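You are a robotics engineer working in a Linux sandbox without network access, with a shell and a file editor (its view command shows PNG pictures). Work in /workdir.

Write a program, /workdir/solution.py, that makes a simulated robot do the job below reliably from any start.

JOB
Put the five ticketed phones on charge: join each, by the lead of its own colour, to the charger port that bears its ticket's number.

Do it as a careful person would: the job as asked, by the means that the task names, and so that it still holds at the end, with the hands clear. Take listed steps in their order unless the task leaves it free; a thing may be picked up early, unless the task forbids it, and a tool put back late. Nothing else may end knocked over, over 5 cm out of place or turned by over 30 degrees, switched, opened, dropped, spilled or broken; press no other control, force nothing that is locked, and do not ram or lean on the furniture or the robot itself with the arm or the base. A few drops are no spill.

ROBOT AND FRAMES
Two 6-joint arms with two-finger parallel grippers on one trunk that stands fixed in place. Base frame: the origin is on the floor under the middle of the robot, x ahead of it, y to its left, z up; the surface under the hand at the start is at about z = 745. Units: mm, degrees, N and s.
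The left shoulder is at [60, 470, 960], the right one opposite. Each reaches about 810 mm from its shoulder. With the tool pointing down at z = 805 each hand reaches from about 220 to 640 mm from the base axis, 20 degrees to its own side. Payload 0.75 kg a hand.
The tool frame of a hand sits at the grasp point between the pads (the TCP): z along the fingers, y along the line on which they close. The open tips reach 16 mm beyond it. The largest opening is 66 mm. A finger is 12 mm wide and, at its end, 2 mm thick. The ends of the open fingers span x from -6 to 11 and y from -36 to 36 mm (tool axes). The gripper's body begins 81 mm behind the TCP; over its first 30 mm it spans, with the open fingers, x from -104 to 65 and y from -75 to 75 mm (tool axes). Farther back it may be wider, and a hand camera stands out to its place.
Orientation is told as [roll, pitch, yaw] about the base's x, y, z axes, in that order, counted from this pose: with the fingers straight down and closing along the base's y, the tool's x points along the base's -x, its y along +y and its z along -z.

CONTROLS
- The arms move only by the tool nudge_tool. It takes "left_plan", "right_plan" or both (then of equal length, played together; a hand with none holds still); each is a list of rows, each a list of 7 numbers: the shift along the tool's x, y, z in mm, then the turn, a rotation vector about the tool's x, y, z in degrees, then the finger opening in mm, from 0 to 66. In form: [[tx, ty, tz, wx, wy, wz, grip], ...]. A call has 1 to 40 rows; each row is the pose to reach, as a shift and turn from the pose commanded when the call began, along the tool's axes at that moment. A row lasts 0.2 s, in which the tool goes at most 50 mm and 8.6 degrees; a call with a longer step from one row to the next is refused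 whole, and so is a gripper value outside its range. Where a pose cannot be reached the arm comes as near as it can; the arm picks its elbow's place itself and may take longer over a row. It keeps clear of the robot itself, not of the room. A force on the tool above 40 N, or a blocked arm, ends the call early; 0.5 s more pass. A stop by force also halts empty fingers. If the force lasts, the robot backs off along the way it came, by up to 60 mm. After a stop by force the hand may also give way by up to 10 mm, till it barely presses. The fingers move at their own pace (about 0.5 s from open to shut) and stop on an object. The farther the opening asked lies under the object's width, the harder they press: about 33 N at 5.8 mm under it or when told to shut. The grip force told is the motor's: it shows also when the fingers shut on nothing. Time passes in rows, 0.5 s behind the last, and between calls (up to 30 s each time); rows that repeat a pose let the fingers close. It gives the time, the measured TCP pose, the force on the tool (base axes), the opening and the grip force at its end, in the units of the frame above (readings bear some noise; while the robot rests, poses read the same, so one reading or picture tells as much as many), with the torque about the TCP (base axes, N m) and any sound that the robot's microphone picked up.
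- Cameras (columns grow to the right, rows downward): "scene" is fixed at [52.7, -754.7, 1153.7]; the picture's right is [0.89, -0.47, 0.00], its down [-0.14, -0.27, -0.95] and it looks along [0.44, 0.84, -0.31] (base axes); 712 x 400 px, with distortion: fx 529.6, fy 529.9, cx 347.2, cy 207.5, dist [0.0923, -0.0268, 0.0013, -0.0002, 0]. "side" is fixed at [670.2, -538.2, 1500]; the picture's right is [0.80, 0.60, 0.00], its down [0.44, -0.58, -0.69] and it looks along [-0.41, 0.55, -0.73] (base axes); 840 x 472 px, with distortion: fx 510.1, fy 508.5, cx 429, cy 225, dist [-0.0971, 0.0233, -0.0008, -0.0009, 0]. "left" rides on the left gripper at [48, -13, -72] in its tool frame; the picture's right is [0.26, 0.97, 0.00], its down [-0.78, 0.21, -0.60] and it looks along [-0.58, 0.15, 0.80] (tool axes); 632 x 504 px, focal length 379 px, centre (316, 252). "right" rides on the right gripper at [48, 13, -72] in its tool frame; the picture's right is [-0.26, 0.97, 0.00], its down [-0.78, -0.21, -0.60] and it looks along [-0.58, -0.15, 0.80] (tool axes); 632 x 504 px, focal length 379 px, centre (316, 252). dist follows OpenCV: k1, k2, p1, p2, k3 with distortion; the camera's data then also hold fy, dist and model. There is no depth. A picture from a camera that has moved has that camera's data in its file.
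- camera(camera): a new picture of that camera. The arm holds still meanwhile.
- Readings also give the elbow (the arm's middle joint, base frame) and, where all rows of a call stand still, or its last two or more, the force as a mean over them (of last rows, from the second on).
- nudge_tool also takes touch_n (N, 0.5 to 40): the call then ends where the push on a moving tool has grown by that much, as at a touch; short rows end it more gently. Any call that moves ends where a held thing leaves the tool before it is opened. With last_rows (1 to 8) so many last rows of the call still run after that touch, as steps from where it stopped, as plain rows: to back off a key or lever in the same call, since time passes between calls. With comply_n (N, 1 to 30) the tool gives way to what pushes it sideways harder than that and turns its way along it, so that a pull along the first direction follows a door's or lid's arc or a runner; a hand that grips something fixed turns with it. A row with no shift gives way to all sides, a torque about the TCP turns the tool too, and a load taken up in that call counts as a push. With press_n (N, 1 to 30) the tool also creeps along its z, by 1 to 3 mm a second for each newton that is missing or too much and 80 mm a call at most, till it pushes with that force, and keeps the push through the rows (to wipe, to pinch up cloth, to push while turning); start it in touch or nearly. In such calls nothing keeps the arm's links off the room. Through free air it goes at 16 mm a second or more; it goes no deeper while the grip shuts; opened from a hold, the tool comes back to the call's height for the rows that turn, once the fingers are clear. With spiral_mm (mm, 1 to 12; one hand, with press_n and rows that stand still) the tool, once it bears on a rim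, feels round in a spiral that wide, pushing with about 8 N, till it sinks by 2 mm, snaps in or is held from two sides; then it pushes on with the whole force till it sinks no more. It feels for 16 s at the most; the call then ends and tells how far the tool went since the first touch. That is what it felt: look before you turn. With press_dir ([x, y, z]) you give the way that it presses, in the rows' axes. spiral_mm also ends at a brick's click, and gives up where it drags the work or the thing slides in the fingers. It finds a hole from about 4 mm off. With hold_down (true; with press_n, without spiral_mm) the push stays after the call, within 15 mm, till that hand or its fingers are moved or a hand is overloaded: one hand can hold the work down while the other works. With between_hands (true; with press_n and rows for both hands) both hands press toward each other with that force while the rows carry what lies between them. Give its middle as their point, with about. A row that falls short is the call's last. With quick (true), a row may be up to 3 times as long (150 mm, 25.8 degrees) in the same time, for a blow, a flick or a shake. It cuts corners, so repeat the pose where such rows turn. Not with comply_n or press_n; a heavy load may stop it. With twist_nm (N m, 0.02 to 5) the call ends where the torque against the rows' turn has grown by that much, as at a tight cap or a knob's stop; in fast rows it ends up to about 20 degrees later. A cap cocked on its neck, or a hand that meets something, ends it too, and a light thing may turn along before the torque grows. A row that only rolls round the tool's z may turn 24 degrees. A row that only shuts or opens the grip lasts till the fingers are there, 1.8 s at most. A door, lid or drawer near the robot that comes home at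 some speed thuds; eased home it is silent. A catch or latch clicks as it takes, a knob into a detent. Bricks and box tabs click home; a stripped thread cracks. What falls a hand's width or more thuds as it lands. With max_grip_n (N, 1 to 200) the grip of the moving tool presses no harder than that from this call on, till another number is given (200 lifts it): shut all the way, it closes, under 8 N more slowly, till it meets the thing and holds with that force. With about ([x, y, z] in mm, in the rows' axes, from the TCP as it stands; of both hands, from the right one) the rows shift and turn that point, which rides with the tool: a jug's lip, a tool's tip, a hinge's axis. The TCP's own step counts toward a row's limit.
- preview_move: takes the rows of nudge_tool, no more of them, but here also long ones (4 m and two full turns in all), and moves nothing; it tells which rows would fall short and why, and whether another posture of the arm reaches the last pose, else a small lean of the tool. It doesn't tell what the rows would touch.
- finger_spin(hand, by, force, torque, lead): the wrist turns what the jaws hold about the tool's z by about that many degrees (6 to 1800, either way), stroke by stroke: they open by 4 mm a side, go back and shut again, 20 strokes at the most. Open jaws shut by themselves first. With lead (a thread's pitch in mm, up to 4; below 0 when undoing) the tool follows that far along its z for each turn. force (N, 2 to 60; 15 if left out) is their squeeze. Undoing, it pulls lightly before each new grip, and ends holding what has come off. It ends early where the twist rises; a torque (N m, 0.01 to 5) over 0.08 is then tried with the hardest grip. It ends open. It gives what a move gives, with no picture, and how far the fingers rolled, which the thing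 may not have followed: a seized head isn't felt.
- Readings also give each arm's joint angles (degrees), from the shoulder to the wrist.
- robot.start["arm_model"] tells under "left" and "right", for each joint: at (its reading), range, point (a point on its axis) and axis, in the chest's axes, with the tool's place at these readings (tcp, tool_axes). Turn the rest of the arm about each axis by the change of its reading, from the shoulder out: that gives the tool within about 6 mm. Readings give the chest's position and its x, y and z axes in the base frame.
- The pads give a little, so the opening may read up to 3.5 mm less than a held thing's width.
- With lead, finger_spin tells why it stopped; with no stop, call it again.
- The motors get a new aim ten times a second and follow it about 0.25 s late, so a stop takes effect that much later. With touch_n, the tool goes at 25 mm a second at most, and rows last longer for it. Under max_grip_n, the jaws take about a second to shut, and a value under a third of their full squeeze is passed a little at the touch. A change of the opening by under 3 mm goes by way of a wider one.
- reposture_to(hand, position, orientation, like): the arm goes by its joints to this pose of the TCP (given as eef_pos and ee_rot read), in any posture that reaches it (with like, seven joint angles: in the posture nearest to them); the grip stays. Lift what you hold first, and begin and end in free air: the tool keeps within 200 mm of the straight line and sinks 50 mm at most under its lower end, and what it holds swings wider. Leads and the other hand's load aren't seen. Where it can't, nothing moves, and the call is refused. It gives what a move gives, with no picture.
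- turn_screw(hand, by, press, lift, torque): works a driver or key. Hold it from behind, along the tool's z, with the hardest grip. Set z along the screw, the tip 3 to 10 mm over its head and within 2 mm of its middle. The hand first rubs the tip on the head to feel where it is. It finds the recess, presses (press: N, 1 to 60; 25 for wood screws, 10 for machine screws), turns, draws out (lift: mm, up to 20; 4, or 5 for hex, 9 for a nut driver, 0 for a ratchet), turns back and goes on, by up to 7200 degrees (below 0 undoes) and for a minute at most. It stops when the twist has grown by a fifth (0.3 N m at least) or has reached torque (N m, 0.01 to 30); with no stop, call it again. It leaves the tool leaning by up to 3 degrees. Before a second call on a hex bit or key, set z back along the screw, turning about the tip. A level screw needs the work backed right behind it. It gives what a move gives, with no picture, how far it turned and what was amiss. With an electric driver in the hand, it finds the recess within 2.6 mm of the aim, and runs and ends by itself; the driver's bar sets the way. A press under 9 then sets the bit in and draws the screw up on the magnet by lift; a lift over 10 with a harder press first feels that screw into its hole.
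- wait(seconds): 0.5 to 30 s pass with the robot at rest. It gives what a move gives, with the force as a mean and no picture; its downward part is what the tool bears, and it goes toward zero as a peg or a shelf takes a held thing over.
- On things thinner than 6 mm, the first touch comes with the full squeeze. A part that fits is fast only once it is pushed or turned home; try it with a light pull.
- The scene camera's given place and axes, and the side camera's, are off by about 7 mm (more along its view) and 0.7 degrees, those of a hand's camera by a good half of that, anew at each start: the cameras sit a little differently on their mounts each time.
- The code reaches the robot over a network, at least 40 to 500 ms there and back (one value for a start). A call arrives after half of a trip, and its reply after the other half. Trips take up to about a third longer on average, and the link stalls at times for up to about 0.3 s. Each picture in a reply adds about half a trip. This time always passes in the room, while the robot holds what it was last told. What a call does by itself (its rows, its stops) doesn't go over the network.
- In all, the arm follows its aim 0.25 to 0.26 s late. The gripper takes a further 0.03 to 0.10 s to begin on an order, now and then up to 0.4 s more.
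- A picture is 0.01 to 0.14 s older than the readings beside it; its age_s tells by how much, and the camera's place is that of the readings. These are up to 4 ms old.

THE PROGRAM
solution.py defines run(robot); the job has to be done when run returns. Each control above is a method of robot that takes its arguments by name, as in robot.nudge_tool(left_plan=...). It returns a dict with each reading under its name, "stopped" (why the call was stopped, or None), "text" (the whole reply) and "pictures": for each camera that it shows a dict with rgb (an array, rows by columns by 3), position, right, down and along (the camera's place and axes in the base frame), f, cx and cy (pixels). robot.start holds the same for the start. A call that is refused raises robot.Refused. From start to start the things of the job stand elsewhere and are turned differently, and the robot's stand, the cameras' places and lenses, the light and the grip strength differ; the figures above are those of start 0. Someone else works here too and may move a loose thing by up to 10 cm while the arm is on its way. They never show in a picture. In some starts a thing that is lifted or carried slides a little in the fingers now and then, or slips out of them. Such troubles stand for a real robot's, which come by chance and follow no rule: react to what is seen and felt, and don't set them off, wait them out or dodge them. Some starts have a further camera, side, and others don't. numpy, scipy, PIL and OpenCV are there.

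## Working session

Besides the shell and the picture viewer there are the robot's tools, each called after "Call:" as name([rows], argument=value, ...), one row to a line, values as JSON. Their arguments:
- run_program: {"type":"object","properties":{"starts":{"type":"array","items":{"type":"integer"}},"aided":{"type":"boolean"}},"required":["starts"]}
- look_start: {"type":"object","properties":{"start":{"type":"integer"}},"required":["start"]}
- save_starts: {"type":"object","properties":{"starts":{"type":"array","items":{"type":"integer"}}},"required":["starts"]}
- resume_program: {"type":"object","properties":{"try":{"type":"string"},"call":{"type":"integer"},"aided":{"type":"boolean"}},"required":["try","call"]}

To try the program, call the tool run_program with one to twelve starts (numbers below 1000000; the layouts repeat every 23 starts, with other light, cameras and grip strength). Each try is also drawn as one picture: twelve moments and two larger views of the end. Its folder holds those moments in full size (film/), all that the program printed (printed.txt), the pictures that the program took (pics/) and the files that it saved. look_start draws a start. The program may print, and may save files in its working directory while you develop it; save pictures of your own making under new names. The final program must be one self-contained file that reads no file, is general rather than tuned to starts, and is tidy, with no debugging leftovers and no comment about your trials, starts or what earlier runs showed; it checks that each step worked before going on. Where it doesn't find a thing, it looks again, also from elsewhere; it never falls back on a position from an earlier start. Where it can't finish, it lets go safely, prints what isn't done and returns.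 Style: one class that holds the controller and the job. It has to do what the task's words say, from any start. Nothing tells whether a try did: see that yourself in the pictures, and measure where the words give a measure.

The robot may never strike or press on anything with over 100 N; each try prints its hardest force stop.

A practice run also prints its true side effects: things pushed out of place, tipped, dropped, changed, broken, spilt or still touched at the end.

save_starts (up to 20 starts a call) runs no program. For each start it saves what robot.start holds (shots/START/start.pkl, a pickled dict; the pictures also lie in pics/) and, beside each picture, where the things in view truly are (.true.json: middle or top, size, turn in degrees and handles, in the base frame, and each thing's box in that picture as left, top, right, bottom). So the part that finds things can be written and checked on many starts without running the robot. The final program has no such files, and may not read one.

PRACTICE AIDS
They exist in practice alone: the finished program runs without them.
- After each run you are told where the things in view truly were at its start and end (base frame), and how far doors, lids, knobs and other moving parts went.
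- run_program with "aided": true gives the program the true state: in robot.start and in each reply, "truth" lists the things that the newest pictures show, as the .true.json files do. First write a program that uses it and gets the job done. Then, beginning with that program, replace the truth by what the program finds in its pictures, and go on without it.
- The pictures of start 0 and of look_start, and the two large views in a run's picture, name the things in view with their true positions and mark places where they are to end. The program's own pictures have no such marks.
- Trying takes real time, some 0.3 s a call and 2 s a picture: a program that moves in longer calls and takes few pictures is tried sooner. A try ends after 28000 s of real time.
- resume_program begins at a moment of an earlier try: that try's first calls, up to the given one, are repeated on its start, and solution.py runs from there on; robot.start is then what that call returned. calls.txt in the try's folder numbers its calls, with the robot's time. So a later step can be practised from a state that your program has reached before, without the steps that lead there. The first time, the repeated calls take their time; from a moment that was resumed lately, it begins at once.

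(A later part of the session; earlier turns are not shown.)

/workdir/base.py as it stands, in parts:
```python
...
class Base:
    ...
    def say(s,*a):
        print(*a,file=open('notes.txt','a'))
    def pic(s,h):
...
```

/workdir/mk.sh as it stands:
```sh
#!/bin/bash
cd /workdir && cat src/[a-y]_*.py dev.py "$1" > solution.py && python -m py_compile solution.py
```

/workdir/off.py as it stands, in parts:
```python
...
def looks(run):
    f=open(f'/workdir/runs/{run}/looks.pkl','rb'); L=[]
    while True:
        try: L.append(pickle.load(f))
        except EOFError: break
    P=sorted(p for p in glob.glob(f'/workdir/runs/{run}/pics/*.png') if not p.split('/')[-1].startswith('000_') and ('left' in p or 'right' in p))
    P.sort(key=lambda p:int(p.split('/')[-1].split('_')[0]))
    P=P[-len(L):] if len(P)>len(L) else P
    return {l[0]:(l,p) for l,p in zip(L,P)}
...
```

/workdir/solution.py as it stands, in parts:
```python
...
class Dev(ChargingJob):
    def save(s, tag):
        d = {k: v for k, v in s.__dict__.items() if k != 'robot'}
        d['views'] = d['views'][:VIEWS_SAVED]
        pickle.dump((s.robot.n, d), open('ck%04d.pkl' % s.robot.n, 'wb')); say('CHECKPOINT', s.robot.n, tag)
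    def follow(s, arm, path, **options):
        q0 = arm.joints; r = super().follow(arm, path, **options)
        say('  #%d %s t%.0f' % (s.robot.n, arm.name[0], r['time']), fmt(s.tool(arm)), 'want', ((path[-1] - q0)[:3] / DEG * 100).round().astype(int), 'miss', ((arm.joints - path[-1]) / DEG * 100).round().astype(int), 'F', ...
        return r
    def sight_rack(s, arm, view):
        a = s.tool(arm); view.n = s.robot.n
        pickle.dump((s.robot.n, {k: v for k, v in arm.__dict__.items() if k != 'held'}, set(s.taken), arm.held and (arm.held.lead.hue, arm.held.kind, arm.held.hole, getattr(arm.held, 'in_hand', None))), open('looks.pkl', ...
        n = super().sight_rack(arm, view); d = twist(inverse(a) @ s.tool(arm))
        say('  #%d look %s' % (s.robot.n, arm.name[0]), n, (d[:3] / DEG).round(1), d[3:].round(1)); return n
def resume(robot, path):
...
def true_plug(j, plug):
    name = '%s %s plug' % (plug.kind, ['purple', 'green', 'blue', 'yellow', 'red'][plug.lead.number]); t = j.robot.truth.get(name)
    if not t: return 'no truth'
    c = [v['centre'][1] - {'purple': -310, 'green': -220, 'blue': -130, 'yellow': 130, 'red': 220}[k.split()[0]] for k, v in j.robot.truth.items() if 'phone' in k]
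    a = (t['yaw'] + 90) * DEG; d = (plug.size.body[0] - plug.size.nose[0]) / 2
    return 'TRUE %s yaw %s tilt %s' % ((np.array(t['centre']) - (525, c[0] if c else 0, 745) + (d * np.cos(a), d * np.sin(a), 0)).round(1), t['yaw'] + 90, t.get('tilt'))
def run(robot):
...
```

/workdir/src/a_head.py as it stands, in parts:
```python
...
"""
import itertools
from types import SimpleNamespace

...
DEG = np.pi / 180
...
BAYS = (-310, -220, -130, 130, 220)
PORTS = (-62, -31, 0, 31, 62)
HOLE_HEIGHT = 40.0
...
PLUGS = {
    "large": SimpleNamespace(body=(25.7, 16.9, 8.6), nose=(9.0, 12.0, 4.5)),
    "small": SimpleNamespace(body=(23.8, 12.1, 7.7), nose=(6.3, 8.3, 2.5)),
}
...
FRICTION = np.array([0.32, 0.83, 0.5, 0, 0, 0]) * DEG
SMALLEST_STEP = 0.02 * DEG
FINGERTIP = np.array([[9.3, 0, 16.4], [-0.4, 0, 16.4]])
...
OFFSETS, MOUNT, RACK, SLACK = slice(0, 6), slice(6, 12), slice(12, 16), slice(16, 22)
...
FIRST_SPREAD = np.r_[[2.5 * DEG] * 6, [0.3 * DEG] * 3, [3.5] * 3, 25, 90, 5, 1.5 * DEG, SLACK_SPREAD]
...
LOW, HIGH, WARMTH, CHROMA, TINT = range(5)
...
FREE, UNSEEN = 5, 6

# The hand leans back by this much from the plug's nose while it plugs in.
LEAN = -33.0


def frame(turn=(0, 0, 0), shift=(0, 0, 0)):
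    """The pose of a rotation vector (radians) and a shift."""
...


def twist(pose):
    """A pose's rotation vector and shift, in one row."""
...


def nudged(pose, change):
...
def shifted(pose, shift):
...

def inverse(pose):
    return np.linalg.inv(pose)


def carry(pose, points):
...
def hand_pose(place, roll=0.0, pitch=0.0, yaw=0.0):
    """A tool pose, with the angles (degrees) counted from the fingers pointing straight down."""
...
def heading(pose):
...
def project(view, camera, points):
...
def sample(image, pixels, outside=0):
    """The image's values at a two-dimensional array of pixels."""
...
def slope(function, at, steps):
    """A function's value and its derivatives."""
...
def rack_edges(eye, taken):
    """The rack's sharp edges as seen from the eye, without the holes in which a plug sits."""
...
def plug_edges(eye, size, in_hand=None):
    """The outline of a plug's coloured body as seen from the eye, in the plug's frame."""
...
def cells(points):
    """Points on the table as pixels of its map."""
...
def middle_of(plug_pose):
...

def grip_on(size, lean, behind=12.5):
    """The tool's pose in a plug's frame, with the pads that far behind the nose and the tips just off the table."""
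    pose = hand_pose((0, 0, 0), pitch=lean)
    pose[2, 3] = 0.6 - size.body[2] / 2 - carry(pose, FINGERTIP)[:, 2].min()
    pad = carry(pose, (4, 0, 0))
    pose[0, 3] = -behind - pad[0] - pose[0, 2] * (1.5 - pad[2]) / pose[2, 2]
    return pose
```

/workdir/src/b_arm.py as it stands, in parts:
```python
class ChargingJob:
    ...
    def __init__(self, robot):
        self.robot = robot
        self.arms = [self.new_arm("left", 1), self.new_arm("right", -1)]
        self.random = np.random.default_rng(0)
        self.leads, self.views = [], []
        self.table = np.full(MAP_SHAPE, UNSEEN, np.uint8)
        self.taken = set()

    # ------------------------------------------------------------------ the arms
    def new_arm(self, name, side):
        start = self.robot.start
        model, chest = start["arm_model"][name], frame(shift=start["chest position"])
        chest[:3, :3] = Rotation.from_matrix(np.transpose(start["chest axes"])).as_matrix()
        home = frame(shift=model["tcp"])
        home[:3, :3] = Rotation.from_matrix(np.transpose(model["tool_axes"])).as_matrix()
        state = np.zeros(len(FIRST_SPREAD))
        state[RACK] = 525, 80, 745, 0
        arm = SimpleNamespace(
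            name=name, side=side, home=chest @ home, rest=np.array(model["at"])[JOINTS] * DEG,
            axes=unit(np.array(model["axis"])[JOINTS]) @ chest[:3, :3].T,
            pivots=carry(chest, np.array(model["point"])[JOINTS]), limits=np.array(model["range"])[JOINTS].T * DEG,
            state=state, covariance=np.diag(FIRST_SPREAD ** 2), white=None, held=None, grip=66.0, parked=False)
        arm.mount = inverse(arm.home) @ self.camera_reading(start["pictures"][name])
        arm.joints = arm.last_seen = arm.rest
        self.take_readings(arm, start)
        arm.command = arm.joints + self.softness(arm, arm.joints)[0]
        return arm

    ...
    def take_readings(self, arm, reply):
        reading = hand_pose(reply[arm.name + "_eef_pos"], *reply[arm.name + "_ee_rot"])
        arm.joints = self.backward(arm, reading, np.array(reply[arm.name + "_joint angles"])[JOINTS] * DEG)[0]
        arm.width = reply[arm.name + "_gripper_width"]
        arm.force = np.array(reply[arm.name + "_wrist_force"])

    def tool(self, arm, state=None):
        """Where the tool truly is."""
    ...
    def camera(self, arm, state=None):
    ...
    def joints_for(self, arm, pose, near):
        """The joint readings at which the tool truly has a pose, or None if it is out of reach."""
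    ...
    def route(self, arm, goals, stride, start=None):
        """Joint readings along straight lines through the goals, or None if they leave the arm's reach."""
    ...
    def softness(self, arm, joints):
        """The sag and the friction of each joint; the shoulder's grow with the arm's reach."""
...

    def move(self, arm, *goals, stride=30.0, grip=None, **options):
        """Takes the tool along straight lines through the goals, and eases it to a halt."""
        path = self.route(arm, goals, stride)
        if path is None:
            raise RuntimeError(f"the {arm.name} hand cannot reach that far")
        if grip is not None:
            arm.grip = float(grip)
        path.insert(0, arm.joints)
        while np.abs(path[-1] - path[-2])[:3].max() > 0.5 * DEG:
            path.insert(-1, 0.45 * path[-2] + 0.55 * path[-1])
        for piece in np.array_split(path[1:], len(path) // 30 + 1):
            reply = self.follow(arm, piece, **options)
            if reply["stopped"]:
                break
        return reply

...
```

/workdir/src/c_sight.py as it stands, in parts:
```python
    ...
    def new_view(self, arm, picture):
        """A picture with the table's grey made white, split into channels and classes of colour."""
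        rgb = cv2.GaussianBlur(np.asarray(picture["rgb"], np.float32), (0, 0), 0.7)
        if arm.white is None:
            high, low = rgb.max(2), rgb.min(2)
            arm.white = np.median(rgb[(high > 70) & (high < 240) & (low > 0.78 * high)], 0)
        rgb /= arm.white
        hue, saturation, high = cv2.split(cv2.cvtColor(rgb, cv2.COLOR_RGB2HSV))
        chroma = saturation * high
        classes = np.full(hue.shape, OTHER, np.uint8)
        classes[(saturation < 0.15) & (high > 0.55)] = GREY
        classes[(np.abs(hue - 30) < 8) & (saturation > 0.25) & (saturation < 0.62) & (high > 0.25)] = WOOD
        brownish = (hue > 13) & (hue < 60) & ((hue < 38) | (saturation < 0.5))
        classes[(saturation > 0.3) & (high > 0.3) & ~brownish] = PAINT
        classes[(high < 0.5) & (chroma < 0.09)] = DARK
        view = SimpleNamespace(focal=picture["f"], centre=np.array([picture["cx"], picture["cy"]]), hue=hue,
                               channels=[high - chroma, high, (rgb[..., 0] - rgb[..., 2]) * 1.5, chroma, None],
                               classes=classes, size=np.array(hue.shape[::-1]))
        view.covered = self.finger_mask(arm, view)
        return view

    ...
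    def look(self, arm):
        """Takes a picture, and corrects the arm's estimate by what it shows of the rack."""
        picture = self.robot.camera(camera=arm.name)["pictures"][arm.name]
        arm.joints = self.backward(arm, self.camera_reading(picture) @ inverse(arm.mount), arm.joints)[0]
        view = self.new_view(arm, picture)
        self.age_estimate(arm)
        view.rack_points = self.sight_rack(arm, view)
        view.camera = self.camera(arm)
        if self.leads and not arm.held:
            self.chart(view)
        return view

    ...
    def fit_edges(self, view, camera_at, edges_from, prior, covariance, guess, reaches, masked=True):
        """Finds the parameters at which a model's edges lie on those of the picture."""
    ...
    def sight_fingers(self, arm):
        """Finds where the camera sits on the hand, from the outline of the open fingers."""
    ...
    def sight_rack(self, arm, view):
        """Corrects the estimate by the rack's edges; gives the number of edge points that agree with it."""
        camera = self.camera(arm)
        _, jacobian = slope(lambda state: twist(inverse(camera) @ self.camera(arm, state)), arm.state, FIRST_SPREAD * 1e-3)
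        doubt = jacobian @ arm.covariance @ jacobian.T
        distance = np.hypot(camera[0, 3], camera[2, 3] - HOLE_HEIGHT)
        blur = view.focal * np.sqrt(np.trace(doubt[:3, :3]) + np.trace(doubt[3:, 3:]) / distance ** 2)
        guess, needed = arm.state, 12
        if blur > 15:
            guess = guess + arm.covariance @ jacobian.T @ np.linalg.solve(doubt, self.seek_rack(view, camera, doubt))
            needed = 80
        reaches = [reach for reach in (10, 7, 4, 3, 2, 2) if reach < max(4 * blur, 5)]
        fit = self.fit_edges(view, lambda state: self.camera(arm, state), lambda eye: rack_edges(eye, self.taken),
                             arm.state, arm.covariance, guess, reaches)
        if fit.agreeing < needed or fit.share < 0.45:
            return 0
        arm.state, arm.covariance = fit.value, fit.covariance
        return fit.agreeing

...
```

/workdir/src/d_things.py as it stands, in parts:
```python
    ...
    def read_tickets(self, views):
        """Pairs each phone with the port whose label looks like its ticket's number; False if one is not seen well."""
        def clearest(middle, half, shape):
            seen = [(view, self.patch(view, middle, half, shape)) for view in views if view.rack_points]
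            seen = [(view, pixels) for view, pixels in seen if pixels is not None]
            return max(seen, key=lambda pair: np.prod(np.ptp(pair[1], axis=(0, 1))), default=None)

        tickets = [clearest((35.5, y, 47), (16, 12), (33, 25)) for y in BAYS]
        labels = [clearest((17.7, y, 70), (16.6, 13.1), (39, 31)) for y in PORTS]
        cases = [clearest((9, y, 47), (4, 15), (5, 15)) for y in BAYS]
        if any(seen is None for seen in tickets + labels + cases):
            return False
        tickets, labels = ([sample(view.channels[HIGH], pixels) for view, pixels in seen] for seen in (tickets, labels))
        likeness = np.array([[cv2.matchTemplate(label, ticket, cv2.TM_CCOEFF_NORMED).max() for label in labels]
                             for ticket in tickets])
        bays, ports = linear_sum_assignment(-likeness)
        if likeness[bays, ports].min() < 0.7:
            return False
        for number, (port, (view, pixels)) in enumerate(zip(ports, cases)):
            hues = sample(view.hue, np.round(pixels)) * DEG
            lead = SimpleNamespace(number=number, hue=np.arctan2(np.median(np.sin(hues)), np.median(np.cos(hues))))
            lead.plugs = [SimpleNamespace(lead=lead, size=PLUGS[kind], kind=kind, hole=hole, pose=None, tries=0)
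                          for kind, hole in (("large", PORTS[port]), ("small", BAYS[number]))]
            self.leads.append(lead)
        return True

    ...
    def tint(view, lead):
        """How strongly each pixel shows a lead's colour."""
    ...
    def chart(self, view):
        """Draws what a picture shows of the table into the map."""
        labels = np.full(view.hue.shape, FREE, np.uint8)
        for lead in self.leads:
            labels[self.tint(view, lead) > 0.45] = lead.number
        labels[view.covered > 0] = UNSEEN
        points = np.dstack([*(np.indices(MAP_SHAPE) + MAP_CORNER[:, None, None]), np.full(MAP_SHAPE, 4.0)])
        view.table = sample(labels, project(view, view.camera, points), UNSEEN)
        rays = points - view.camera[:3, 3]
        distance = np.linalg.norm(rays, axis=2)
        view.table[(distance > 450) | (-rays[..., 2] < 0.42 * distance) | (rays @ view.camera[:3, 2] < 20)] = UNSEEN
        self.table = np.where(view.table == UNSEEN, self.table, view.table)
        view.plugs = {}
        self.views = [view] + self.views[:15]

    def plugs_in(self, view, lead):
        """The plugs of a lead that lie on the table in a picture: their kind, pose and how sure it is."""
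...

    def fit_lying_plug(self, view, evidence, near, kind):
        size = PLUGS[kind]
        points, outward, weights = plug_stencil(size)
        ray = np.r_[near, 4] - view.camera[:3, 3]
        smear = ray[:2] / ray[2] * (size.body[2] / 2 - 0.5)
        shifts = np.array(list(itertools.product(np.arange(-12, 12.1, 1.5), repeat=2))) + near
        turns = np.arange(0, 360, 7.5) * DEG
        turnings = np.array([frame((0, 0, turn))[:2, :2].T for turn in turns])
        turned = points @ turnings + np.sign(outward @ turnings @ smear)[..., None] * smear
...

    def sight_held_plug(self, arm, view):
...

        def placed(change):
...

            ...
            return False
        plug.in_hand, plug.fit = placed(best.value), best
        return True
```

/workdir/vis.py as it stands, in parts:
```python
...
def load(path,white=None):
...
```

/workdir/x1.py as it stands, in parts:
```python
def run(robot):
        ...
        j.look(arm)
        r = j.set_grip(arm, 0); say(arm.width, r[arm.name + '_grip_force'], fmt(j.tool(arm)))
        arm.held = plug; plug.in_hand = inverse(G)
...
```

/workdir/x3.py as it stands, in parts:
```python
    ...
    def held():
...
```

```bash
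cd /workdir && python - <<'E'
s=open('src/b_arm.py').read()
a=s.index('    def move(self'); 
s=s[:a]+'''    def move(self, arm, *goals, stride=30.0, grip=None):
        """Takes the tool along straight lines through the goals, and eases it to a halt."""
        path = self.route(arm, goals, stride)
        if path is None:
            raise RuntimeError(f"the {arm.name} hand cannot reach that far")
        if grip is not None:
            arm.grip = float(grip)
        path.insert(0, arm.joints)
        while np.abs(path[-1] - path[-2])[:3].max() > 0.5 * DEG:
            path.insert(-1, 0.45 * path[-2] + 0.55 * path[-1])
        for piece in np.array_split(path[1:], len(path) // 30 + 1):
            self.follow(arm, piece)

    def follow(self, arm, path):
        """Runs through joint readings; each joint is sent beyond its aim by what its friction swallows."""
        before = reached = arm.joints
        play = arm.command - before - self.softness(arm, before)[0]
        commands, way, run = [arm.command], np.zeros(6), np.zeros(6)
        for aim in path:
            step = np.where(np.abs(aim - reached) > SMALLEST_STEP, aim - reached, 0)
            run = np.where(step * way < 0, 0, run) + np.abs(step)
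            reached, way = reached + step, np.where(step != 0, np.sign(step), way)
            sag, friction = self.softness(arm, aim)
            beyond = np.maximum(friction - 0.08 * DEG, way * play) * (FRICTION > 0)
            commands.append(np.where(way != 0, reached + sag + way * beyond, arm.command))
        poses = [self.forward(arm, command)[0] for command in commands]
        rows = []
        for last, pose in zip(poses, poses[1:]):
            change = twist(inverse(last) @ pose)
            count = int(max(np.linalg.norm(change[3:]) / 49, np.linalg.norm(change[:3]) / (8.4 * DEG))) + 1
            for part in np.arange(1, count + 1) / count:
                row = twist(inverse(poses[0]) @ nudged(last, change * part))
                rows.append([*row[3:].tolist(), *(row[:3] / DEG).tolist(), arm.grip])
        self.nudge(arm, (rows + rows[-1:])[-40:])
        sag, friction = self.softness(arm, arm.joints)
        went = arm.joints - before
        play = np.clip(commands[-1] - arm.joints - sag, -friction - 0.4 * DEG, friction + 0.4 * DEG)
        sliding = (run > 0.5 * DEG) | (went * way > 0.1 * DEG)
        arm.command = arm.joints + sag + np.where(sliding & (FRICTION > 0), way * friction, play)

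    def trim(self, arm, point, place):
        """A small step of the three large joints that takes a point, which rides with the tool, to a place."""
        at, shift = slope(lambda state: carry(self.tool(arm, state), point), arm.state, FIRST_SPREAD * 1e-3)
        step = np.linalg.solve(shift[:, :3], place - at)
        self.follow(arm, [arm.joints + np.r_[step / max(1, np.abs(step).max() / (3 * DEG)), 0, 0, 0]])

    def nudge(self, arm, rows, **options):
        reply = self.robot.nudge_tool(**{arm.name + "_plan": rows}, **options)
        for each in self.arms:
            self.take_readings(each, reply)
        if options or reply["stopped"]:
            arm.command = arm.joints + self.softness(arm, arm.joints)[0]
        if reply["stopped"] and not options:
            raise RuntimeError(f"the {arm.name} hand was stopped: {reply['stopped']}")
        return reply

    def set_grip(self, arm, width):
        arm.grip = float(width)
        self.nudge(arm, [[0, 0, 0, 0, 0, 0, arm.grip]] * 2)

    # ------------------------------------------------------------------ getting about

    def from_base(self, arm, place, **angles):
        return hand_pose(np.subtract(place, arm.state[RACK][:3]), **angles)

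    def ready_pose(self, arm):
        return self.from_base(arm, (360, 220 * arm.side, 900))

    def ease(self, arm, *poses):
        """How far (degrees) the wrist stays from lying straight on its way down to the poses; 0 if out of reach."""
        ready = self.ready_pose(arm)
        path = self.route(arm, (raised(poses[0]), *poses), 60, (ready, self.joints_for(arm, ready, arm.rest)))
        return 0 if path is None else max(np.min(path, 0)[4] / DEG, 0)

    def travel(self, arm, goal, grip=None):
        """Goes up, across and down to a pose, with the other hand out of the way."""
        self.park(self.arms[arm is self.arms[0]])
        arm.parked = False
        ways = [raised(self.tool(arm)), raised(goal), goal]
        path = self.route(arm, ways, 60)
        if path is None or np.min(path, 0)[4] < 5 * DEG:
            ways.insert(1, self.ready_pose(arm))
        self.move(arm, *ways, stride=20 if arm.held else 35, grip=grip)

    def park(self, arm):
        if not arm.parked:
            self.move(arm, raised(self.tool(arm)), self.from_base(arm, (320, 370 * arm.side, 960)), stride=40)
            arm.parked = True
'''
s=s.replace('''        self.leads, self.views = [], []
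''','''        self.leads, self.plugs = [], []
''').replace('''        self.taken = set()
''','')
open('src/b_arm.py','w').write(s)

s=open('src/a_head.py').read()
s=s.replace('import itertools\n','import functools\nimport itertools\n')
s=s.replace('''# The hand leans back by this much from the plug's nose while it plugs in.
LEAN = -33.0
''','''TRAVEL_HEIGHT = 105.0
SLACK_SPAN = 330.0  # the two ends of a lead may lie this far apart without one dragging the other
MOST_SETBACKS = 6
''')
s=s.replace('''def inverse(pose):''','''def raised(pose):
    return shifted(pose, (0, 0, max(0, TRAVEL_HEIGHT - pose[2, 3])))


def inverse(pose):''')
a=s.index('def grip_on(')
s=s[:a]+'''def seat_of(plug, gap=None):
    """A plug's pose in its hole, or with the tip of its nose that far before it."""
    return frame(shift=(0 if gap is None else -gap - plug.size.nose[0], plug.hole, HOLE_HEIGHT))


def grip_on(size, lean, behind, reverse=False):
    """The tool's pose in a lying plug's frame, with the pads that far behind the nose and the tips off the table."""
    pose = hand_pose((0, 0, 0), pitch=lean, yaw=180 * reverse)
    pose[2, 3] = 2.0 - size.body[2] / 2 - carry(pose, FINGERTIP)[:, 2].min()
    pad = carry(pose, (4, 0, 0))
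    pose[0, 3] = -behind - pad[0] - pose[0, 2] * (1.5 - pad[2]) / pose[2, 2]
    return pose
'''
open('src/a_head.py','w').write(s)

s=open('src/c_sight.py').read()
s=s.replace("rack_edges(eye, self.taken),","rack_edges(eye, taken),").replace('''        guess, needed = arm.state, 12
''','''        guess, needed, taken = arm.state, 12, {plug.hole for plug in self.plugs if plug.seated}
''')
s=s.replace('''        if self.leads and not arm.held:
            self.chart(view)
        return view''','''        return view''')
open('src/c_sight.py','w').write(s)

s=open('src/d_things.py').read()
s=s.replace('''            lead.plugs = [SimpleNamespace(lead=lead, size=PLUGS[kind], kind=kind, hole=hole, pose=None, tries=0)
                          for kind, hole in (("large", PORTS[port]), ("small", BAYS[number]))]
            self.leads.append(lead)
''','''            large, small = (SimpleNamespace(lead=lead, size=PLUGS[kind], kind=kind, hole=hole, seated=False, setbacks=0,
                                            pose=frame(shift=(-100, hole, 0)))
                            for kind, hole in (("large", PORTS[port]), ("small", BAYS[number])))
            large.partner, small.partner = small, large
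            self.leads.append(lead)
            self.plugs += [large, small]
''')
s=s.replace('''        labels[view.covered > 0] = UNSEEN
''','''        labels[view.covered > 0] = UNSEEN
        view.labels = labels.copy()
        for plug in self.plugs:
            if plug.seated:
                box = carry(seat_of(plug), list(itertools.product((-28, 0), (-10, 10), (-5, 5))))
                if ((box - view.camera[:3, 3]) @ view.camera[:3, 2]).min() > 20:
                    cv2.fillConvexPoly(labels, cv2.convexHull(np.int32(project(view, view.camera, box))), UNSEEN)
''')
s=s.replace('''        view.plugs = {}
        self.views = [view] + self.views[:15]
''','''        view.plugs = {}
''')
s=s.replace('''    def fit_lying_plug(self''','''    def spot_plug(self, view, plug):
        """The best fit for a plug among those that lie wholly in the picture, or None."""
        def whole(fit):
            rim = carry(fit.pose, list(itertools.product((-30, -12, 4), (-9, 0, 9), (0,))))
            return np.mean(sample(view.table, cells(rim)[None], UNSEEN) == UNSEEN) < 0.3

        fits = [fit for fit in self.plugs_in(view, plug.lead) if fit.kind == plug.kind and whole(fit)]
        return max(fits, key=lambda fit: fit.quality - np.linalg.norm((fit.pose - plug.pose)[:2, 3]) / 1500, default=None)

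    def fit_lying_plug(self''')
s=s.replace('''        plug.in_hand, plug.fit = placed(best.value), best
        return True
''','''        plug.in_hand, plug.fit = placed(best.value), best
        return True

    def sight_seated_plug(self, view, plug):
        """How far a plug is seen to stand out of its hole, or None if it is not seen there."""
        view.channels[TINT] = self.tint(view, plug.lead)
        fit = self.fit_edges(view, lambda change: inverse(nudged(seat_of(plug), change)) @ view.camera,
                             lambda eye: plug_edges(eye, plug.size), np.zeros(6),
                             np.diag([2 * DEG, 3 * DEG, 3 * DEG, 3, 1.5, 0.5]) ** 2, np.zeros(6), (10, 7, 4, 3, 2))
        plug.fit = fit
        return -fit.value[3] if fit.share > 0.35 else None
''')
open('src/d_things.py','w').write(s)
E
cat > src/e_job.py <<'E'

    # ------------------------------------------------------------------ looking about

    def survey(self):
        """Finds the rack with both hands, reads the tickets and notes where the plugs lie."""
        views = []
        for arm in self.arms:
            self.sight_fingers(arm)
        for aside in ((0, 0, 0), (-40, 50, 40), (20, -30, -30)):
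            for arm in self.arms:
                seen = []
                for place, pitch in (((400, 130, 960), -25), ((380, 20, 930), -10), ((400, 260, 930), -15)):
                    self.travel(arm, self.from_base(arm, np.add(place, aside) * (1, arm.side, 1), pitch=pitch))
                    seen.append(self.look(arm))
                for y in (0, 150, 260) if arm.side > 0 else (-175, -290, -360):
                    goal = hand_pose(np.add((-160, y, 150), aside), pitch=-5)
                    if any(view.rack_points for view in seen) and self.ease(arm, goal):
                        self.travel(arm, goal)
                        seen.append(self.look(arm))
                arm.located = arm.located or sum(view.rack_points > 0 for view in seen) >= 3
                views += [view for view in seen if view.rack_points]
            if all(arm.located for arm in self.arms) and self.read_tickets(views):
                break
        else:
            raise RuntimeError("the charger and the tickets could not be made out")
        for view in views:
            self.chart(view)
        for plug in self.plugs:
            fits = [fit for view in views if (fit := self.spot_plug(view, plug))]
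            support = [sum(other.quality for other in fits if np.linalg.norm((other.pose - fit.pose)[:2, 3]) < 10)
                       for fit in fits]
            if fits:
                plug.pose = fits[np.argmax(support)].pose

    def look_down(self, place, arms):
        """Looks down on a place of the table with the first hand that gets there, and notes the plugs in sight."""
        for aside, arm in itertools.product((0, 45, 90), arms):
            goal = hand_pose((min(place[0] - 16, -55), place[1] + aside * arm.side, 125))
            if self.ease(arm, goal) > 10:
                self.travel(arm, goal, grip=66)
                view = self.look(arm)
                self.chart(view)
                view.found = []
                for plug in self.plugs:
                    if not plug.seated and (fit := self.spot_plug(view, plug)):
                        plug.pose = fit.pose
                        view.found.append(plug.hole)
                return view
        return None

    def nearer_arms(self, y):
        """Both arms; first the one on whose side a place lies."""
        return sorted(self.arms, key=lambda arm: -arm.side * (y + arm.state[RACK][1]))

    def find(self, plug):
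        """A picture from above with the plug near its middle; looks all over the table if need be."""
        last = middle_of(plug.pose)[:2]
        others = sorted(itertools.product((-70, -170, -270), range(-450, 451, 150)), key=lambda place: np.hypot(*(place - last)))
        if plug.partner.seated:
            others = [place for place in others if abs(place[1] - plug.partner.hole) < 500]
        for place in [last, *others]:
            for _ in range(2):
                between = abs(place[1] + self.arms[0].state[RACK][1]) < 60
                view = self.look_down(place, self.nearer_arms(plug.hole if between else place[1]))
                if view is None or plug.hole not in view.found:
                    break
                if np.hypot(*(middle_of(plug.pose)[:2] - place)) < 50:
                    return view
                place = middle_of(plug.pose)[:2]
        raise RuntimeError("the plug was not found")

    # ------------------------------------------------------------------ planning

    def next_plug(self, loose):
        """The plug to take first, so that as few plugs as can be come to lie under other leads."""
        def hindrance(plug, waiting):
            def end(other):
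                return other.pose[1, 3] if other.hole in waiting else other.hole

            x, y = middle_of(plug.pose)[:2]
            cost = max(0, abs(plug.hole - end(plug.partner)) - 300) / 60
            for other in self.plugs:
                if other.hole not in waiting and other.lead is not plug.lead:
                    low, high = sorted((other.hole, end(other.partner)))
                    cost += (low - 15 < y < high + 15) * (1 if other.partner.hole in waiting else 0.5)
                    cost += 2 * (abs(other.hole - y) < 40 and x > -85)
            return cost

        @functools.cache
        def best(waiting):
            return min(((hindrance(plug, waiting) + best(waiting - {plug.hole})[0], plug)
                        for plug in loose if plug.hole in waiting), key=lambda pair: pair[0], default=(0, None))

        return best(frozenset(plug.hole for plug in loose))[1]

    def clutter(self, view, plug, behind, opening):
        """How much of the room that the open fingers need is taken up by other things than the plug."""
        length, width, height = plug.size.body
        others = np.uint8(view.labels < FREE)
        body = carry(plug.pose, list(itertools.product((-length - 12, 1), (-width / 2 - 1, width / 2 + 1), (-height / 2, height / 2))))
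        own = cv2.fillConvexPoly(np.zeros_like(others), cv2.convexHull(np.int32(project(view, view.camera, body))), 1)
        others[(own > 0) & (view.labels == plug.lead.number)] = 0
        x, y = np.meshgrid(np.arange(-8, 8.1) - behind, np.arange(-opening / 2 - 3, opening / 2 + 3.1))
        points = carry(plug.pose, np.dstack([x, y, 0 * x]))
        return sample(others, project(view, view.camera, points)).mean()

    def grips(self, view, plug):
        """Ways to take a lying plug, the best first."""
        found = []
        for behind, spare in itertools.product((12.5, 16, 9.5, 19, 6, 22), (14, 8)):
            opening = plug.size.body[1] + spare
            cost = 40 * self.clutter(view, plug, behind, opening) + abs(behind - 13) / 8 + 0.3 * (spare < 10)
            cost += plug.setbacks * 0.4 * self.random.random()
            for lean, reverse, extra in ((-33, False, 0), (-25, False, 0.2), (-18, False, 0.5), (0, False, 0.6), (0, True, 1.5)):
                found.append(SimpleNamespace(pose=grip_on(plug.size, lean, behind, reverse), opening=opening,
                                             cost=cost + extra, plugs_in=lean < 0 and 9 < behind < 20))
        return sorted(found, key=lambda grip: grip.cost)

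    def plan_leg(self, view, plug):
        """The hand and the grip with which to take a plug, and whether they can plug it in as well."""
        lying, best = frame((0, 0, heading(plug.pose)), plug.pose[:3, 3]), None
        for grip in self.grips(view, plug):
            if best and grip.cost > best.cost:
                break
            for arm in self.arms:
                taking = self.ease(arm, lying @ grip.pose)
                if taking > 8:
                    plugging = grip.plugs_in and self.ease(arm, seat_of(plug, -plug.size.nose[0] - 3) @ grip.pose)
                    cost = grip.cost + max(0, 20 - taking) / 15 + (max(0, 20 - plugging) / 8 if plugging > 8 else 3)
                    cost += 0.2 * (arm is not self.nearer_arms(plug.hole)[0])
                    if best is None or cost < best.cost:
                        best = SimpleNamespace(arm=arm, grip=grip, direct=plugging > 8, cost=cost)
        if best is None:
            raise RuntimeError("no hand reaches the plug")
        return best

    def free_spot(self, arm, plug, held_at, near):
        """A clear place near a given one where this hand can lay the plug down, if can be for the hand that plugs it in."""
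        taker, usual = self.nearer_arms(plug.hole)[0], grip_on(plug.size, -33, 12.5)
        clear = np.uint8((self.table == FREE) | (self.table == plug.lead.number))
        for other in self.plugs:
            if other is not plug:
                pose = seat_of(other) if other.seated else other.pose
                ends = np.int32(cells(carry(pose, [(5, 0, 0), (-55 if other.seated else -30, 0, 0)])))
                cv2.line(clear, *ends, 0, 40 if other.seated else 16)
        room = cv2.distanceTransform(clear, cv2.DIST_L2, 3)
        spots = [frame((0, 0, turn * DEG), (x, near[1] + y, plug.size.body[2] / 2))
                 for x in range(-200, -29, 10) for y in range(-80, 81, 10) for turn in (0, -20, 20, -45, 45, -90, 90)]
        outline = [(x, y, 0) for x in (-32, -22, -12, -2, 6) for y in ((-9, 0, 9) if -25 < x < 0 else (0,))]
        clearances = sample(room, cells([carry(spot, outline) for spot in spots])).min(1)
        costs = [abs(heading(spot)) * 4 + np.hypot(*(spot[:2, 3] - near)) / 25 - min(clearance, 16)
                 for spot, clearance in zip(spots, clearances)]
        fallback = None
        for index in np.argsort(costs)[:500]:
            spot = spots[index]
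            if self.ease(arm, spot @ held_at) > 10:
                fallback = spot if fallback is None else fallback
                doubtful = nudged(spot, (0, 0, taker.side * 12 * DEG, 5, -taker.side * 10, 0))
                if min(self.ease(taker, pose @ usual) for pose in (spot, doubtful)) > 12:
                    return spot
        if fallback is None:
            raise RuntimeError("there is no room to lay the plug down")
        return fallback

    # ------------------------------------------------------------------ handling a plug

    def pick(self, arm, plug, grip):
        """Takes a lying plug and lifts it."""
        def level(pose):
            return frame((0, 0, heading(pose)), pose[:3, 3])

        self.travel(arm, shifted(level(plug.pose) @ grip.pose @ frame(shift=(8, 0, 0)), (0, 0, 30)), grip=grip.opening + 10)
        view = self.look(arm)
        self.chart(view)
        fit = self.spot_plug(view, plug)
        if fit is None or np.linalg.norm(middle_of(fit.pose) - middle_of(plug.pose)) > 10 or fit.pose[:3, 0] @ plug.pose[:3, 0] < 0.95:
            raise RuntimeError("the plug no longer lies where it lay")
        plug.pose = fit.pose
        goal, tips = level(plug.pose) @ grip.pose, np.array([4, 0, 16])
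        self.move(arm, shifted(goal, (0, 0, 11)), stride=8, grip=grip.opening)
        for height, tolerance in ((8, (2, 1.2, 3)), (0, (2, 2, 1))):
            place = carry(goal, tips) + (0, 0, height)
            for _ in range(3):
                miss = (carry(self.tool(arm), tips) - place) @ plug.pose[:3, :3]
                if np.all(np.abs(miss) < tolerance) or arm.force[2] > 6:
                    break
                self.trim(arm, tips, place)
        if (carry(self.tool(arm), tips) - carry(goal, tips))[2] > 3.5:
            raise RuntimeError("the fingers came down on something")
        self.set_grip(arm, 0)
        if abs(arm.width - plug.size.body[1] + 0.7) > 1.5:
            raise RuntimeError("the fingers did not close on the plug alone")
        arm.held, plug.in_hand = plug, inverse(grip.pose)
        here, back = self.tool(arm), -plug.pose[:3, 0] * (1, 1, 0) * (plug.pose[0, 0] > 0)
        self.move(arm, shifted(here, back * 6 + (0, 0, 5)), shifted(here, back * 22 + (0, 0, 14)),
                  shifted(here, back * 25 + (0, 0, 45)), stride=10)

    def check_hold(self, arm):
        """Looks how the plug sits between the fingers."""
        if abs(arm.width - arm.held.size.body[1] + 0.7) > 1.5 or not self.sight_held_plug(arm, self.look(arm)):
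            raise RuntimeError("the plug is not held as it should be")

    def lay_down(self, arm, spot):
        plug = arm.held
        goal = spot @ inverse(plug.in_hand)
        goal = shifted(goal, (0, 0, max(0.5, 2 - carry(goal, FINGERTIP)[:, 2].min())))
        self.travel(arm, shifted(goal, (0, 0, 14)))
        self.move(arm, goal, stride=4)
        plug.pose = spot
        self.let_go(arm)

    def let_go(self, arm, spare=12):
        self.set_grip(arm, min(arm.width + spare, 66))
        arm.held, here = None, self.tool(arm)
        self.move(arm, shifted(here, (0, 0, 14) - here[:3, 2] * 8), shifted(here, (0, 0, 25) - here[:3, 2] * 40), stride=10)

    def line_up(self, arm):
        """Brings the tip of the plug's nose to the mouth of its hole, in ever shorter steps."""
        plug = arm.held
        for gap in (22, 10):
            self.move(arm, seat_of(plug, gap) @ inverse(plug.in_hand), stride=6)
            self.check_hold(arm)
        grip = inverse(plug.in_hand)
        if not 0.15 < grip[0, 2] < 0.7 or carry(grip, FINGERTIP)[:, 0].max() > -2:
            raise RuntimeError("the plug has shifted too far in the fingers")
        tip = carry(plug.in_hand, (plug.size.nose[0], 0, 0))
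        for _ in range(10):
            at = carry(self.tool(arm), tip)
            if at[0] > -3 and np.abs(at[1:] - (plug.hole, HOLE_HEIGHT)).max() < 0.5:
                break
            self.trim(arm, tip, (min(0.55 * at[0], -1.8), plug.hole, HOLE_HEIGHT))
        self.trim(arm, tip, (1.5, plug.hole, HOLE_HEIGHT))

    def press(self, arm, force, **options):
        """Presses the plug forward and eases off again; tells whether it snapped in, and how deep its nose is."""
        forward = self.tool(arm)[0, :3]
        reply = self.nudge(arm, [[0, 0, 0, 0, 0, 0, arm.grip]] * 15, press_n=force, press_dir=forward.tolist(), **options)
        depth = carry(self.tool(arm) @ arm.held.in_hand, (arm.held.size.nose[0], 0, 0))[0]
        self.nudge(arm, [[*(-forward * force * part).tolist(), 0, 0, 0, arm.grip] for part in (0.2, 0.4, 0.4)])
        return "snap" in reply["text"], depth

    def plug_in(self, arm):
        plug = arm.held
        self.travel(arm, shifted(seat_of(plug, 25) @ inverse(plug.in_hand), (0, 0, 15)))
        for _ in range(3):
            self.line_up(arm)
            snapped, depth = self.press(arm, 12)
            if not snapped and depth < 2.5:
                snapped, depth = self.press(arm, 12, spiral_mm=3)
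            for force in (18, 26):
                if not snapped and depth >= 2.5:
                    snapped, depth = self.press(arm, force)
            if snapped or depth >= 2.5:
                plug.seated = True
                return self.let_go(arm, 8 if plug.kind == "large" else 16)
        raise RuntimeError("the plug did not go into its hole")

    def advance(self, plug, by_turns=True):
        """Takes a plug into its hole, or else to where the right hand for that can take it."""
        view = self.find(plug)
        leg = self.plan_leg(view, plug)
        arm, taker = leg.arm, self.nearer_arms(plug.hole)[0]
        near = np.array([-110, -arm.state[RACK][1]])
        if arm is taker:
            near[1] += arm.side * np.clip(arm.side * (plug.pose[1, 3] - near[1]), 60, 200)
        goal = (0, plug.hole) if leg.direct else near
        if by_turns and not plug.partner.seated and np.hypot(*(plug.partner.pose[:2, 3] - goal)) > SLACK_SPAN:
            return self.advance(plug.partner, False)
        if not leg.direct:
            self.look_down(near, [arm, taker])
            spot = self.free_spot(arm, plug, leg.grip.pose, near)
        self.pick(arm, plug, leg.grip)
        self.check_hold(arm)
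        return self.plug_in(arm) if leg.direct else self.lay_down(arm, spot)

    def recover(self, arm):
        """Brings a hand that was at work back to a safe state, empty and above the table."""
        plug, here = arm.held, self.tool(arm)
        if plug:
            plug.pose = shifted(frame(shift=here[:3, 3]), (0, 0, -here[2, 3]))
        if plug and arm.width > 5:
            self.move(arm, shifted(here, (-15, 0, 5)), stride=5)
            self.lay_down(arm, self.free_spot(arm, plug, inverse(plug.in_hand), np.array([-110, here[1, 3]])))
        elif here[2, 3] < TRAVEL_HEIGHT - 15:
            self.let_go(arm)
        arm.held = None

    # ------------------------------------------------------------------ the job

    def inspect(self):
        """Looks at every plug that is taken to be in its hole; those that are not seen there count as loose."""
        doubtful = [plug for plug in self.plugs if plug.seated]
        for back, height, pitch in ((-60, 120, -5), (-80, 105, -20)):
            for plug in sorted(doubtful, key=lambda plug: -plug.hole):
                arm = self.nearer_arms(plug.hole)[0]
                goal = hand_pose((back, plug.hole, height), pitch=pitch)
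                if any(plug is other for other in doubtful) and self.ease(arm, goal):
                    self.travel(arm, goal, grip=66)
                    view = self.look(arm)
                    for other in [other for other in doubtful if abs(other.hole - plug.hole) < 70]:
                        out = self.sight_seated_plug(view, other)
                        if out is not None and out < 2.5:
                            doubtful = [each for each in doubtful if each is not other]
        for plug in doubtful:
            plug.seated, plug.pose = False, frame(shift=(-30, plug.hole, 0))
        return not doubtful

    def plug_in_all(self):
        for _ in range(60):
            loose = [plug for plug in self.plugs if not plug.seated and plug.setbacks < MOST_SETBACKS]
            if not loose:
                if self.inspect():
                    return
                continue
            plug = self.next_plug(loose)
            try:
                self.advance(plug)
            except (RuntimeError, self.robot.Refused) as trouble:
                print(f"Setback with the {plug.kind} plug of the phone in bay {plug.lead.number + 1}: {trouble}")
                plug.setbacks += 1
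                for arm in self.arms:
                    self.recover(arm)

    def work(self):
        try:
            self.survey()
            self.plug_in_all()
        except (RuntimeError, self.robot.Refused) as trouble:
            print("Given up:", trouble)
        for arm in self.arms:
            self.park(arm)
        for plug in self.plugs:
            if not plug.seated:
                print(f"Not done: the {plug.kind} plug of the phone in bay {plug.lead.number + 1} is not plugged in.")
E
sed -i 's/white=None, held=None, grip=66.0, parked=False)/white=None, held=None, grip=66.0,\n            parked=False, located=False)/' src/b_arm.py
cat > dev.py <<'E'


import pickle, os, time, traceback
np.set_printoptions(suppress=True, linewidth=200, precision=1)
COL = ['purple', 'green', 'blue', 'yellow', 'red']
def say(*a): print(*a, file=open('notes.txt', 'a'))
def fmt(T): return '%s %s' % (T[:3, 3].round(1), Rotation.from_matrix(T[:3, :3] * [-1, 1, -1]).as_euler('xyz', degrees=True).round(1))
def fmp(T): return 'None' if T is None else '%s %s' % (T[:3, 3].round(1), Rotation.from_matrix(T[:3, :3]).as_euler('xyz', degrees=True).round(1))
def nm(p): return '%s %s' % (p.kind, COL[p.lead.number])
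class Spy:
    def __init__(s, robot): s.r = robot; s.start = robot.start; s.n = 0; s.truth = {}; s.last = robot.start; s.Refused = robot.Refused; s.c = None; s.tn = {}
    def __getattr__(s, name):
        f = getattr(s.r, name)
        def call(**k):
            rep = f(**k); s.n += 1
            for t in rep.get('truth', []):
                s.truth[t['name']] = t; s.tn[t['name']] = s.n
                if 'phone' in t['name'] and s.c is None: s.c = round((t['centre'][1] - BAYS[COL.index(t['name'].split()[0])] - 5) / 50) * 50 + 5
            if name != 'camera':
                s.last = rep
                if 'heard' in rep['text']: say('    heard', s.n, [l for l in rep['text'].split('\n') if 'heard' in l])
            return rep
        return call
class Dev(ChargingJob):
    def save(s, tag):
        d = {k: v for k, v in s.__dict__.items() if k != 'robot'}
        pickle.dump((s.robot.n, d), open('ck%04d.pkl' % s.robot.n, 'wb')); say('CK', s.robot.n, 't%.0f' % s.robot.last['time'], tag)
    def follow(s, arm, path):
        q0 = arm.joints
        try: super().follow(arm, path)
        finally: say('  #%d %s t%.0f' % (s.robot.n, arm.name[0], s.robot.last['time']), fmt(s.tool(arm)), 'want', ((path[-1] - q0)[:3] / DEG * 100).round().astype(int), 'miss', ((arm.joints - path[-1]) / DEG * 100).round().astype(int), 'F', arm.force, 'w', arm.width, 'j5 %.0f' % (arm.joints[4] / DEG), s.robot.last['stopped'] or '')
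    def trim(s, arm, point, place):
        super().trim(arm, point, place); say('     trim to', np.array(place), 'off', carry(s.tool(arm), point) - place)
    def sight_rack(s, arm, view):
        a = s.tool(arm); view.n = s.robot.n
        pickle.dump((s.robot.n, s.arms.index(arm) if False else int(arm is s.arms[1]), {k: v for k, v in s.__dict__.items() if k not in ('robot', 'table')}, {k: t for k, t in s.robot.truth.items() if s.robot.tn[k] == s.robot.n}, s.robot.c), open('looks.pkl', 'ab'))
        n = super().sight_rack(arm, view); d = twist(inverse(a) @ s.tool(arm))
        say('  #%d look %s' % (s.robot.n, arm.name[0]), n, (d[:3] / DEG).round(1), d[3:].round(1)); return n
    def survey(s):
        super().survey()
        for p in s.plugs: say('SURVEY', nm(p), p.hole, fmp(p.pose), true_plug(s, p, 99))
    def advance(s, plug, *a):
        s.save('ADVANCE ' + nm(plug))
        try: return super().advance(plug, *a)
        except Exception as e: say('SETBACK', nm(plug), repr(e)); raise
    def find(s, plug):
        v = super().find(plug); say(' found', nm(plug), fmp(plug.pose), 'q %.2f' % s.spot_plug(v, plug).quality, true_plug(s, plug)); return v
    def plan_leg(s, view, plug):
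        t = time.process_time(); l = super().plan_leg(view, plug); say(' leg', l.arm.name, 'direct' if l.direct else 'relay', 'cost %.1f grip %.1f' % (l.cost, l.grip.cost), fmt(l.grip.pose), l.grip.opening, 'cpu %.1f' % (time.process_time() - t)); return l
    def free_spot(s, *a):
        t = time.process_time(); p = super().free_spot(*a); say(' spot', fmp(p), 'cpu %.1f' % (time.process_time() - t)); return p
    def set_grip(s, arm, width):
        super().set_grip(arm, width); say(' grip', width, '->', arm.width, s.robot.last[arm.name + '_grip_force'], 'F', arm.force)
    def sight_held_plug(s, arm, view):
        ok = super().sight_held_plug(arm, view); p = arm.held
        say(' held', ok, fmt(inverse(p.in_hand)), ok and round(p.fit.share, 2), fmp(s.tool(arm) @ p.in_hand), true_plug(s, p)); return ok
    def sight_seated_plug(s, view, p):
        o = super().sight_seated_plug(view, p); say(' seated', nm(p), o, round(p.fit.share, 2), p.fit.value[3:], true_plug(s, p)); return o
    def press(s, arm, force, **o):
        p = arm.held; a = carry(s.tool(arm) @ p.in_hand, (p.size.nose[0], 0, 0)) - (0, p.hole, 40); r = super().press(arm, force, **o)
        say(' PRESS', nm(p), force, o, 'from', a, 'to', carry(s.tool(arm) @ p.in_hand, (p.size.nose[0], 0, 0)) - (0, p.hole, 40), r[0], 'depth %.1f' % r[1], 'F', arm.force); return r
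    def inspect(s):
        s.save('INSPECT'); r = super().inspect(); say('INSPECTED', r); return r
def resume(robot, path):
    j = Dev.__new__(Dev); n, d = pickle.load(open(path, 'rb')); j.__dict__.update(d); j.robot = Spy(robot); j.robot.n = n
    for arm in j.arms:
        if arm.name + '_eef_pos' in robot.start:
            q = arm.joints; j.take_readings(arm, robot.start); arm.command = arm.command + arm.joints - q
    return j
def true_plug(j, plug, age=0):
    name = nm(plug) + ' plug'; t = j.robot.truth.get(name)
    if not t or j.robot.tn[name] < j.robot.n - age: return ''
    a = (t['yaw'] + 90) * DEG; d = (plug.size.body[0] - plug.size.nose[0]) / 2
    return 'TRUE %s yaw %s tilt %s' % ((np.array(t['centre']) - (525, j.robot.c or 0, 745) + (d * np.cos(a), d * np.sin(a), 0)).round(1), t['yaw'] + 90, t.get('tilt'))
E
cat > xa.py <<'E'
def run(robot):
    try: Dev(Spy(robot)).work()
    except Exception: say(traceback.format_exc()); raise
    say('END')
E
./mk.sh xa.py
```

```text
(no output)
```

```bash
cd /workdir && python - <<'E'
import json,glob
for s in range(23):
    T={}
    for f in glob.glob(f'shots/{s}/**/*.true.json',recursive=True):
        d=json.load(open(f)); d=d if isinstance(d,list) else d.get('things',d)
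        for t in d: T[t['name']]=t
    c=T['blue phone']['centre'][1]+130 if 'blue phone' in T else None
    print(s,c,' '.join('%s%s(%d,%d,%d)'%(k[0].upper(),k.split()[1][0],t['centre'][0]-525,t['centre'][1]-c,t['yaw']+90) for k,t in sorted(T.items(),key=lambda kv:-kv[1]['centre'][1]) if 'plug' in k))
E
```

```text
Traceback (most recent call last):
  File "<stdin>", line 8, in <module>
  File "<stdin>", line 8, in <genexpr>
TypeError: unsupported operand type(s) for -: 'float' and 'NoneType'
```

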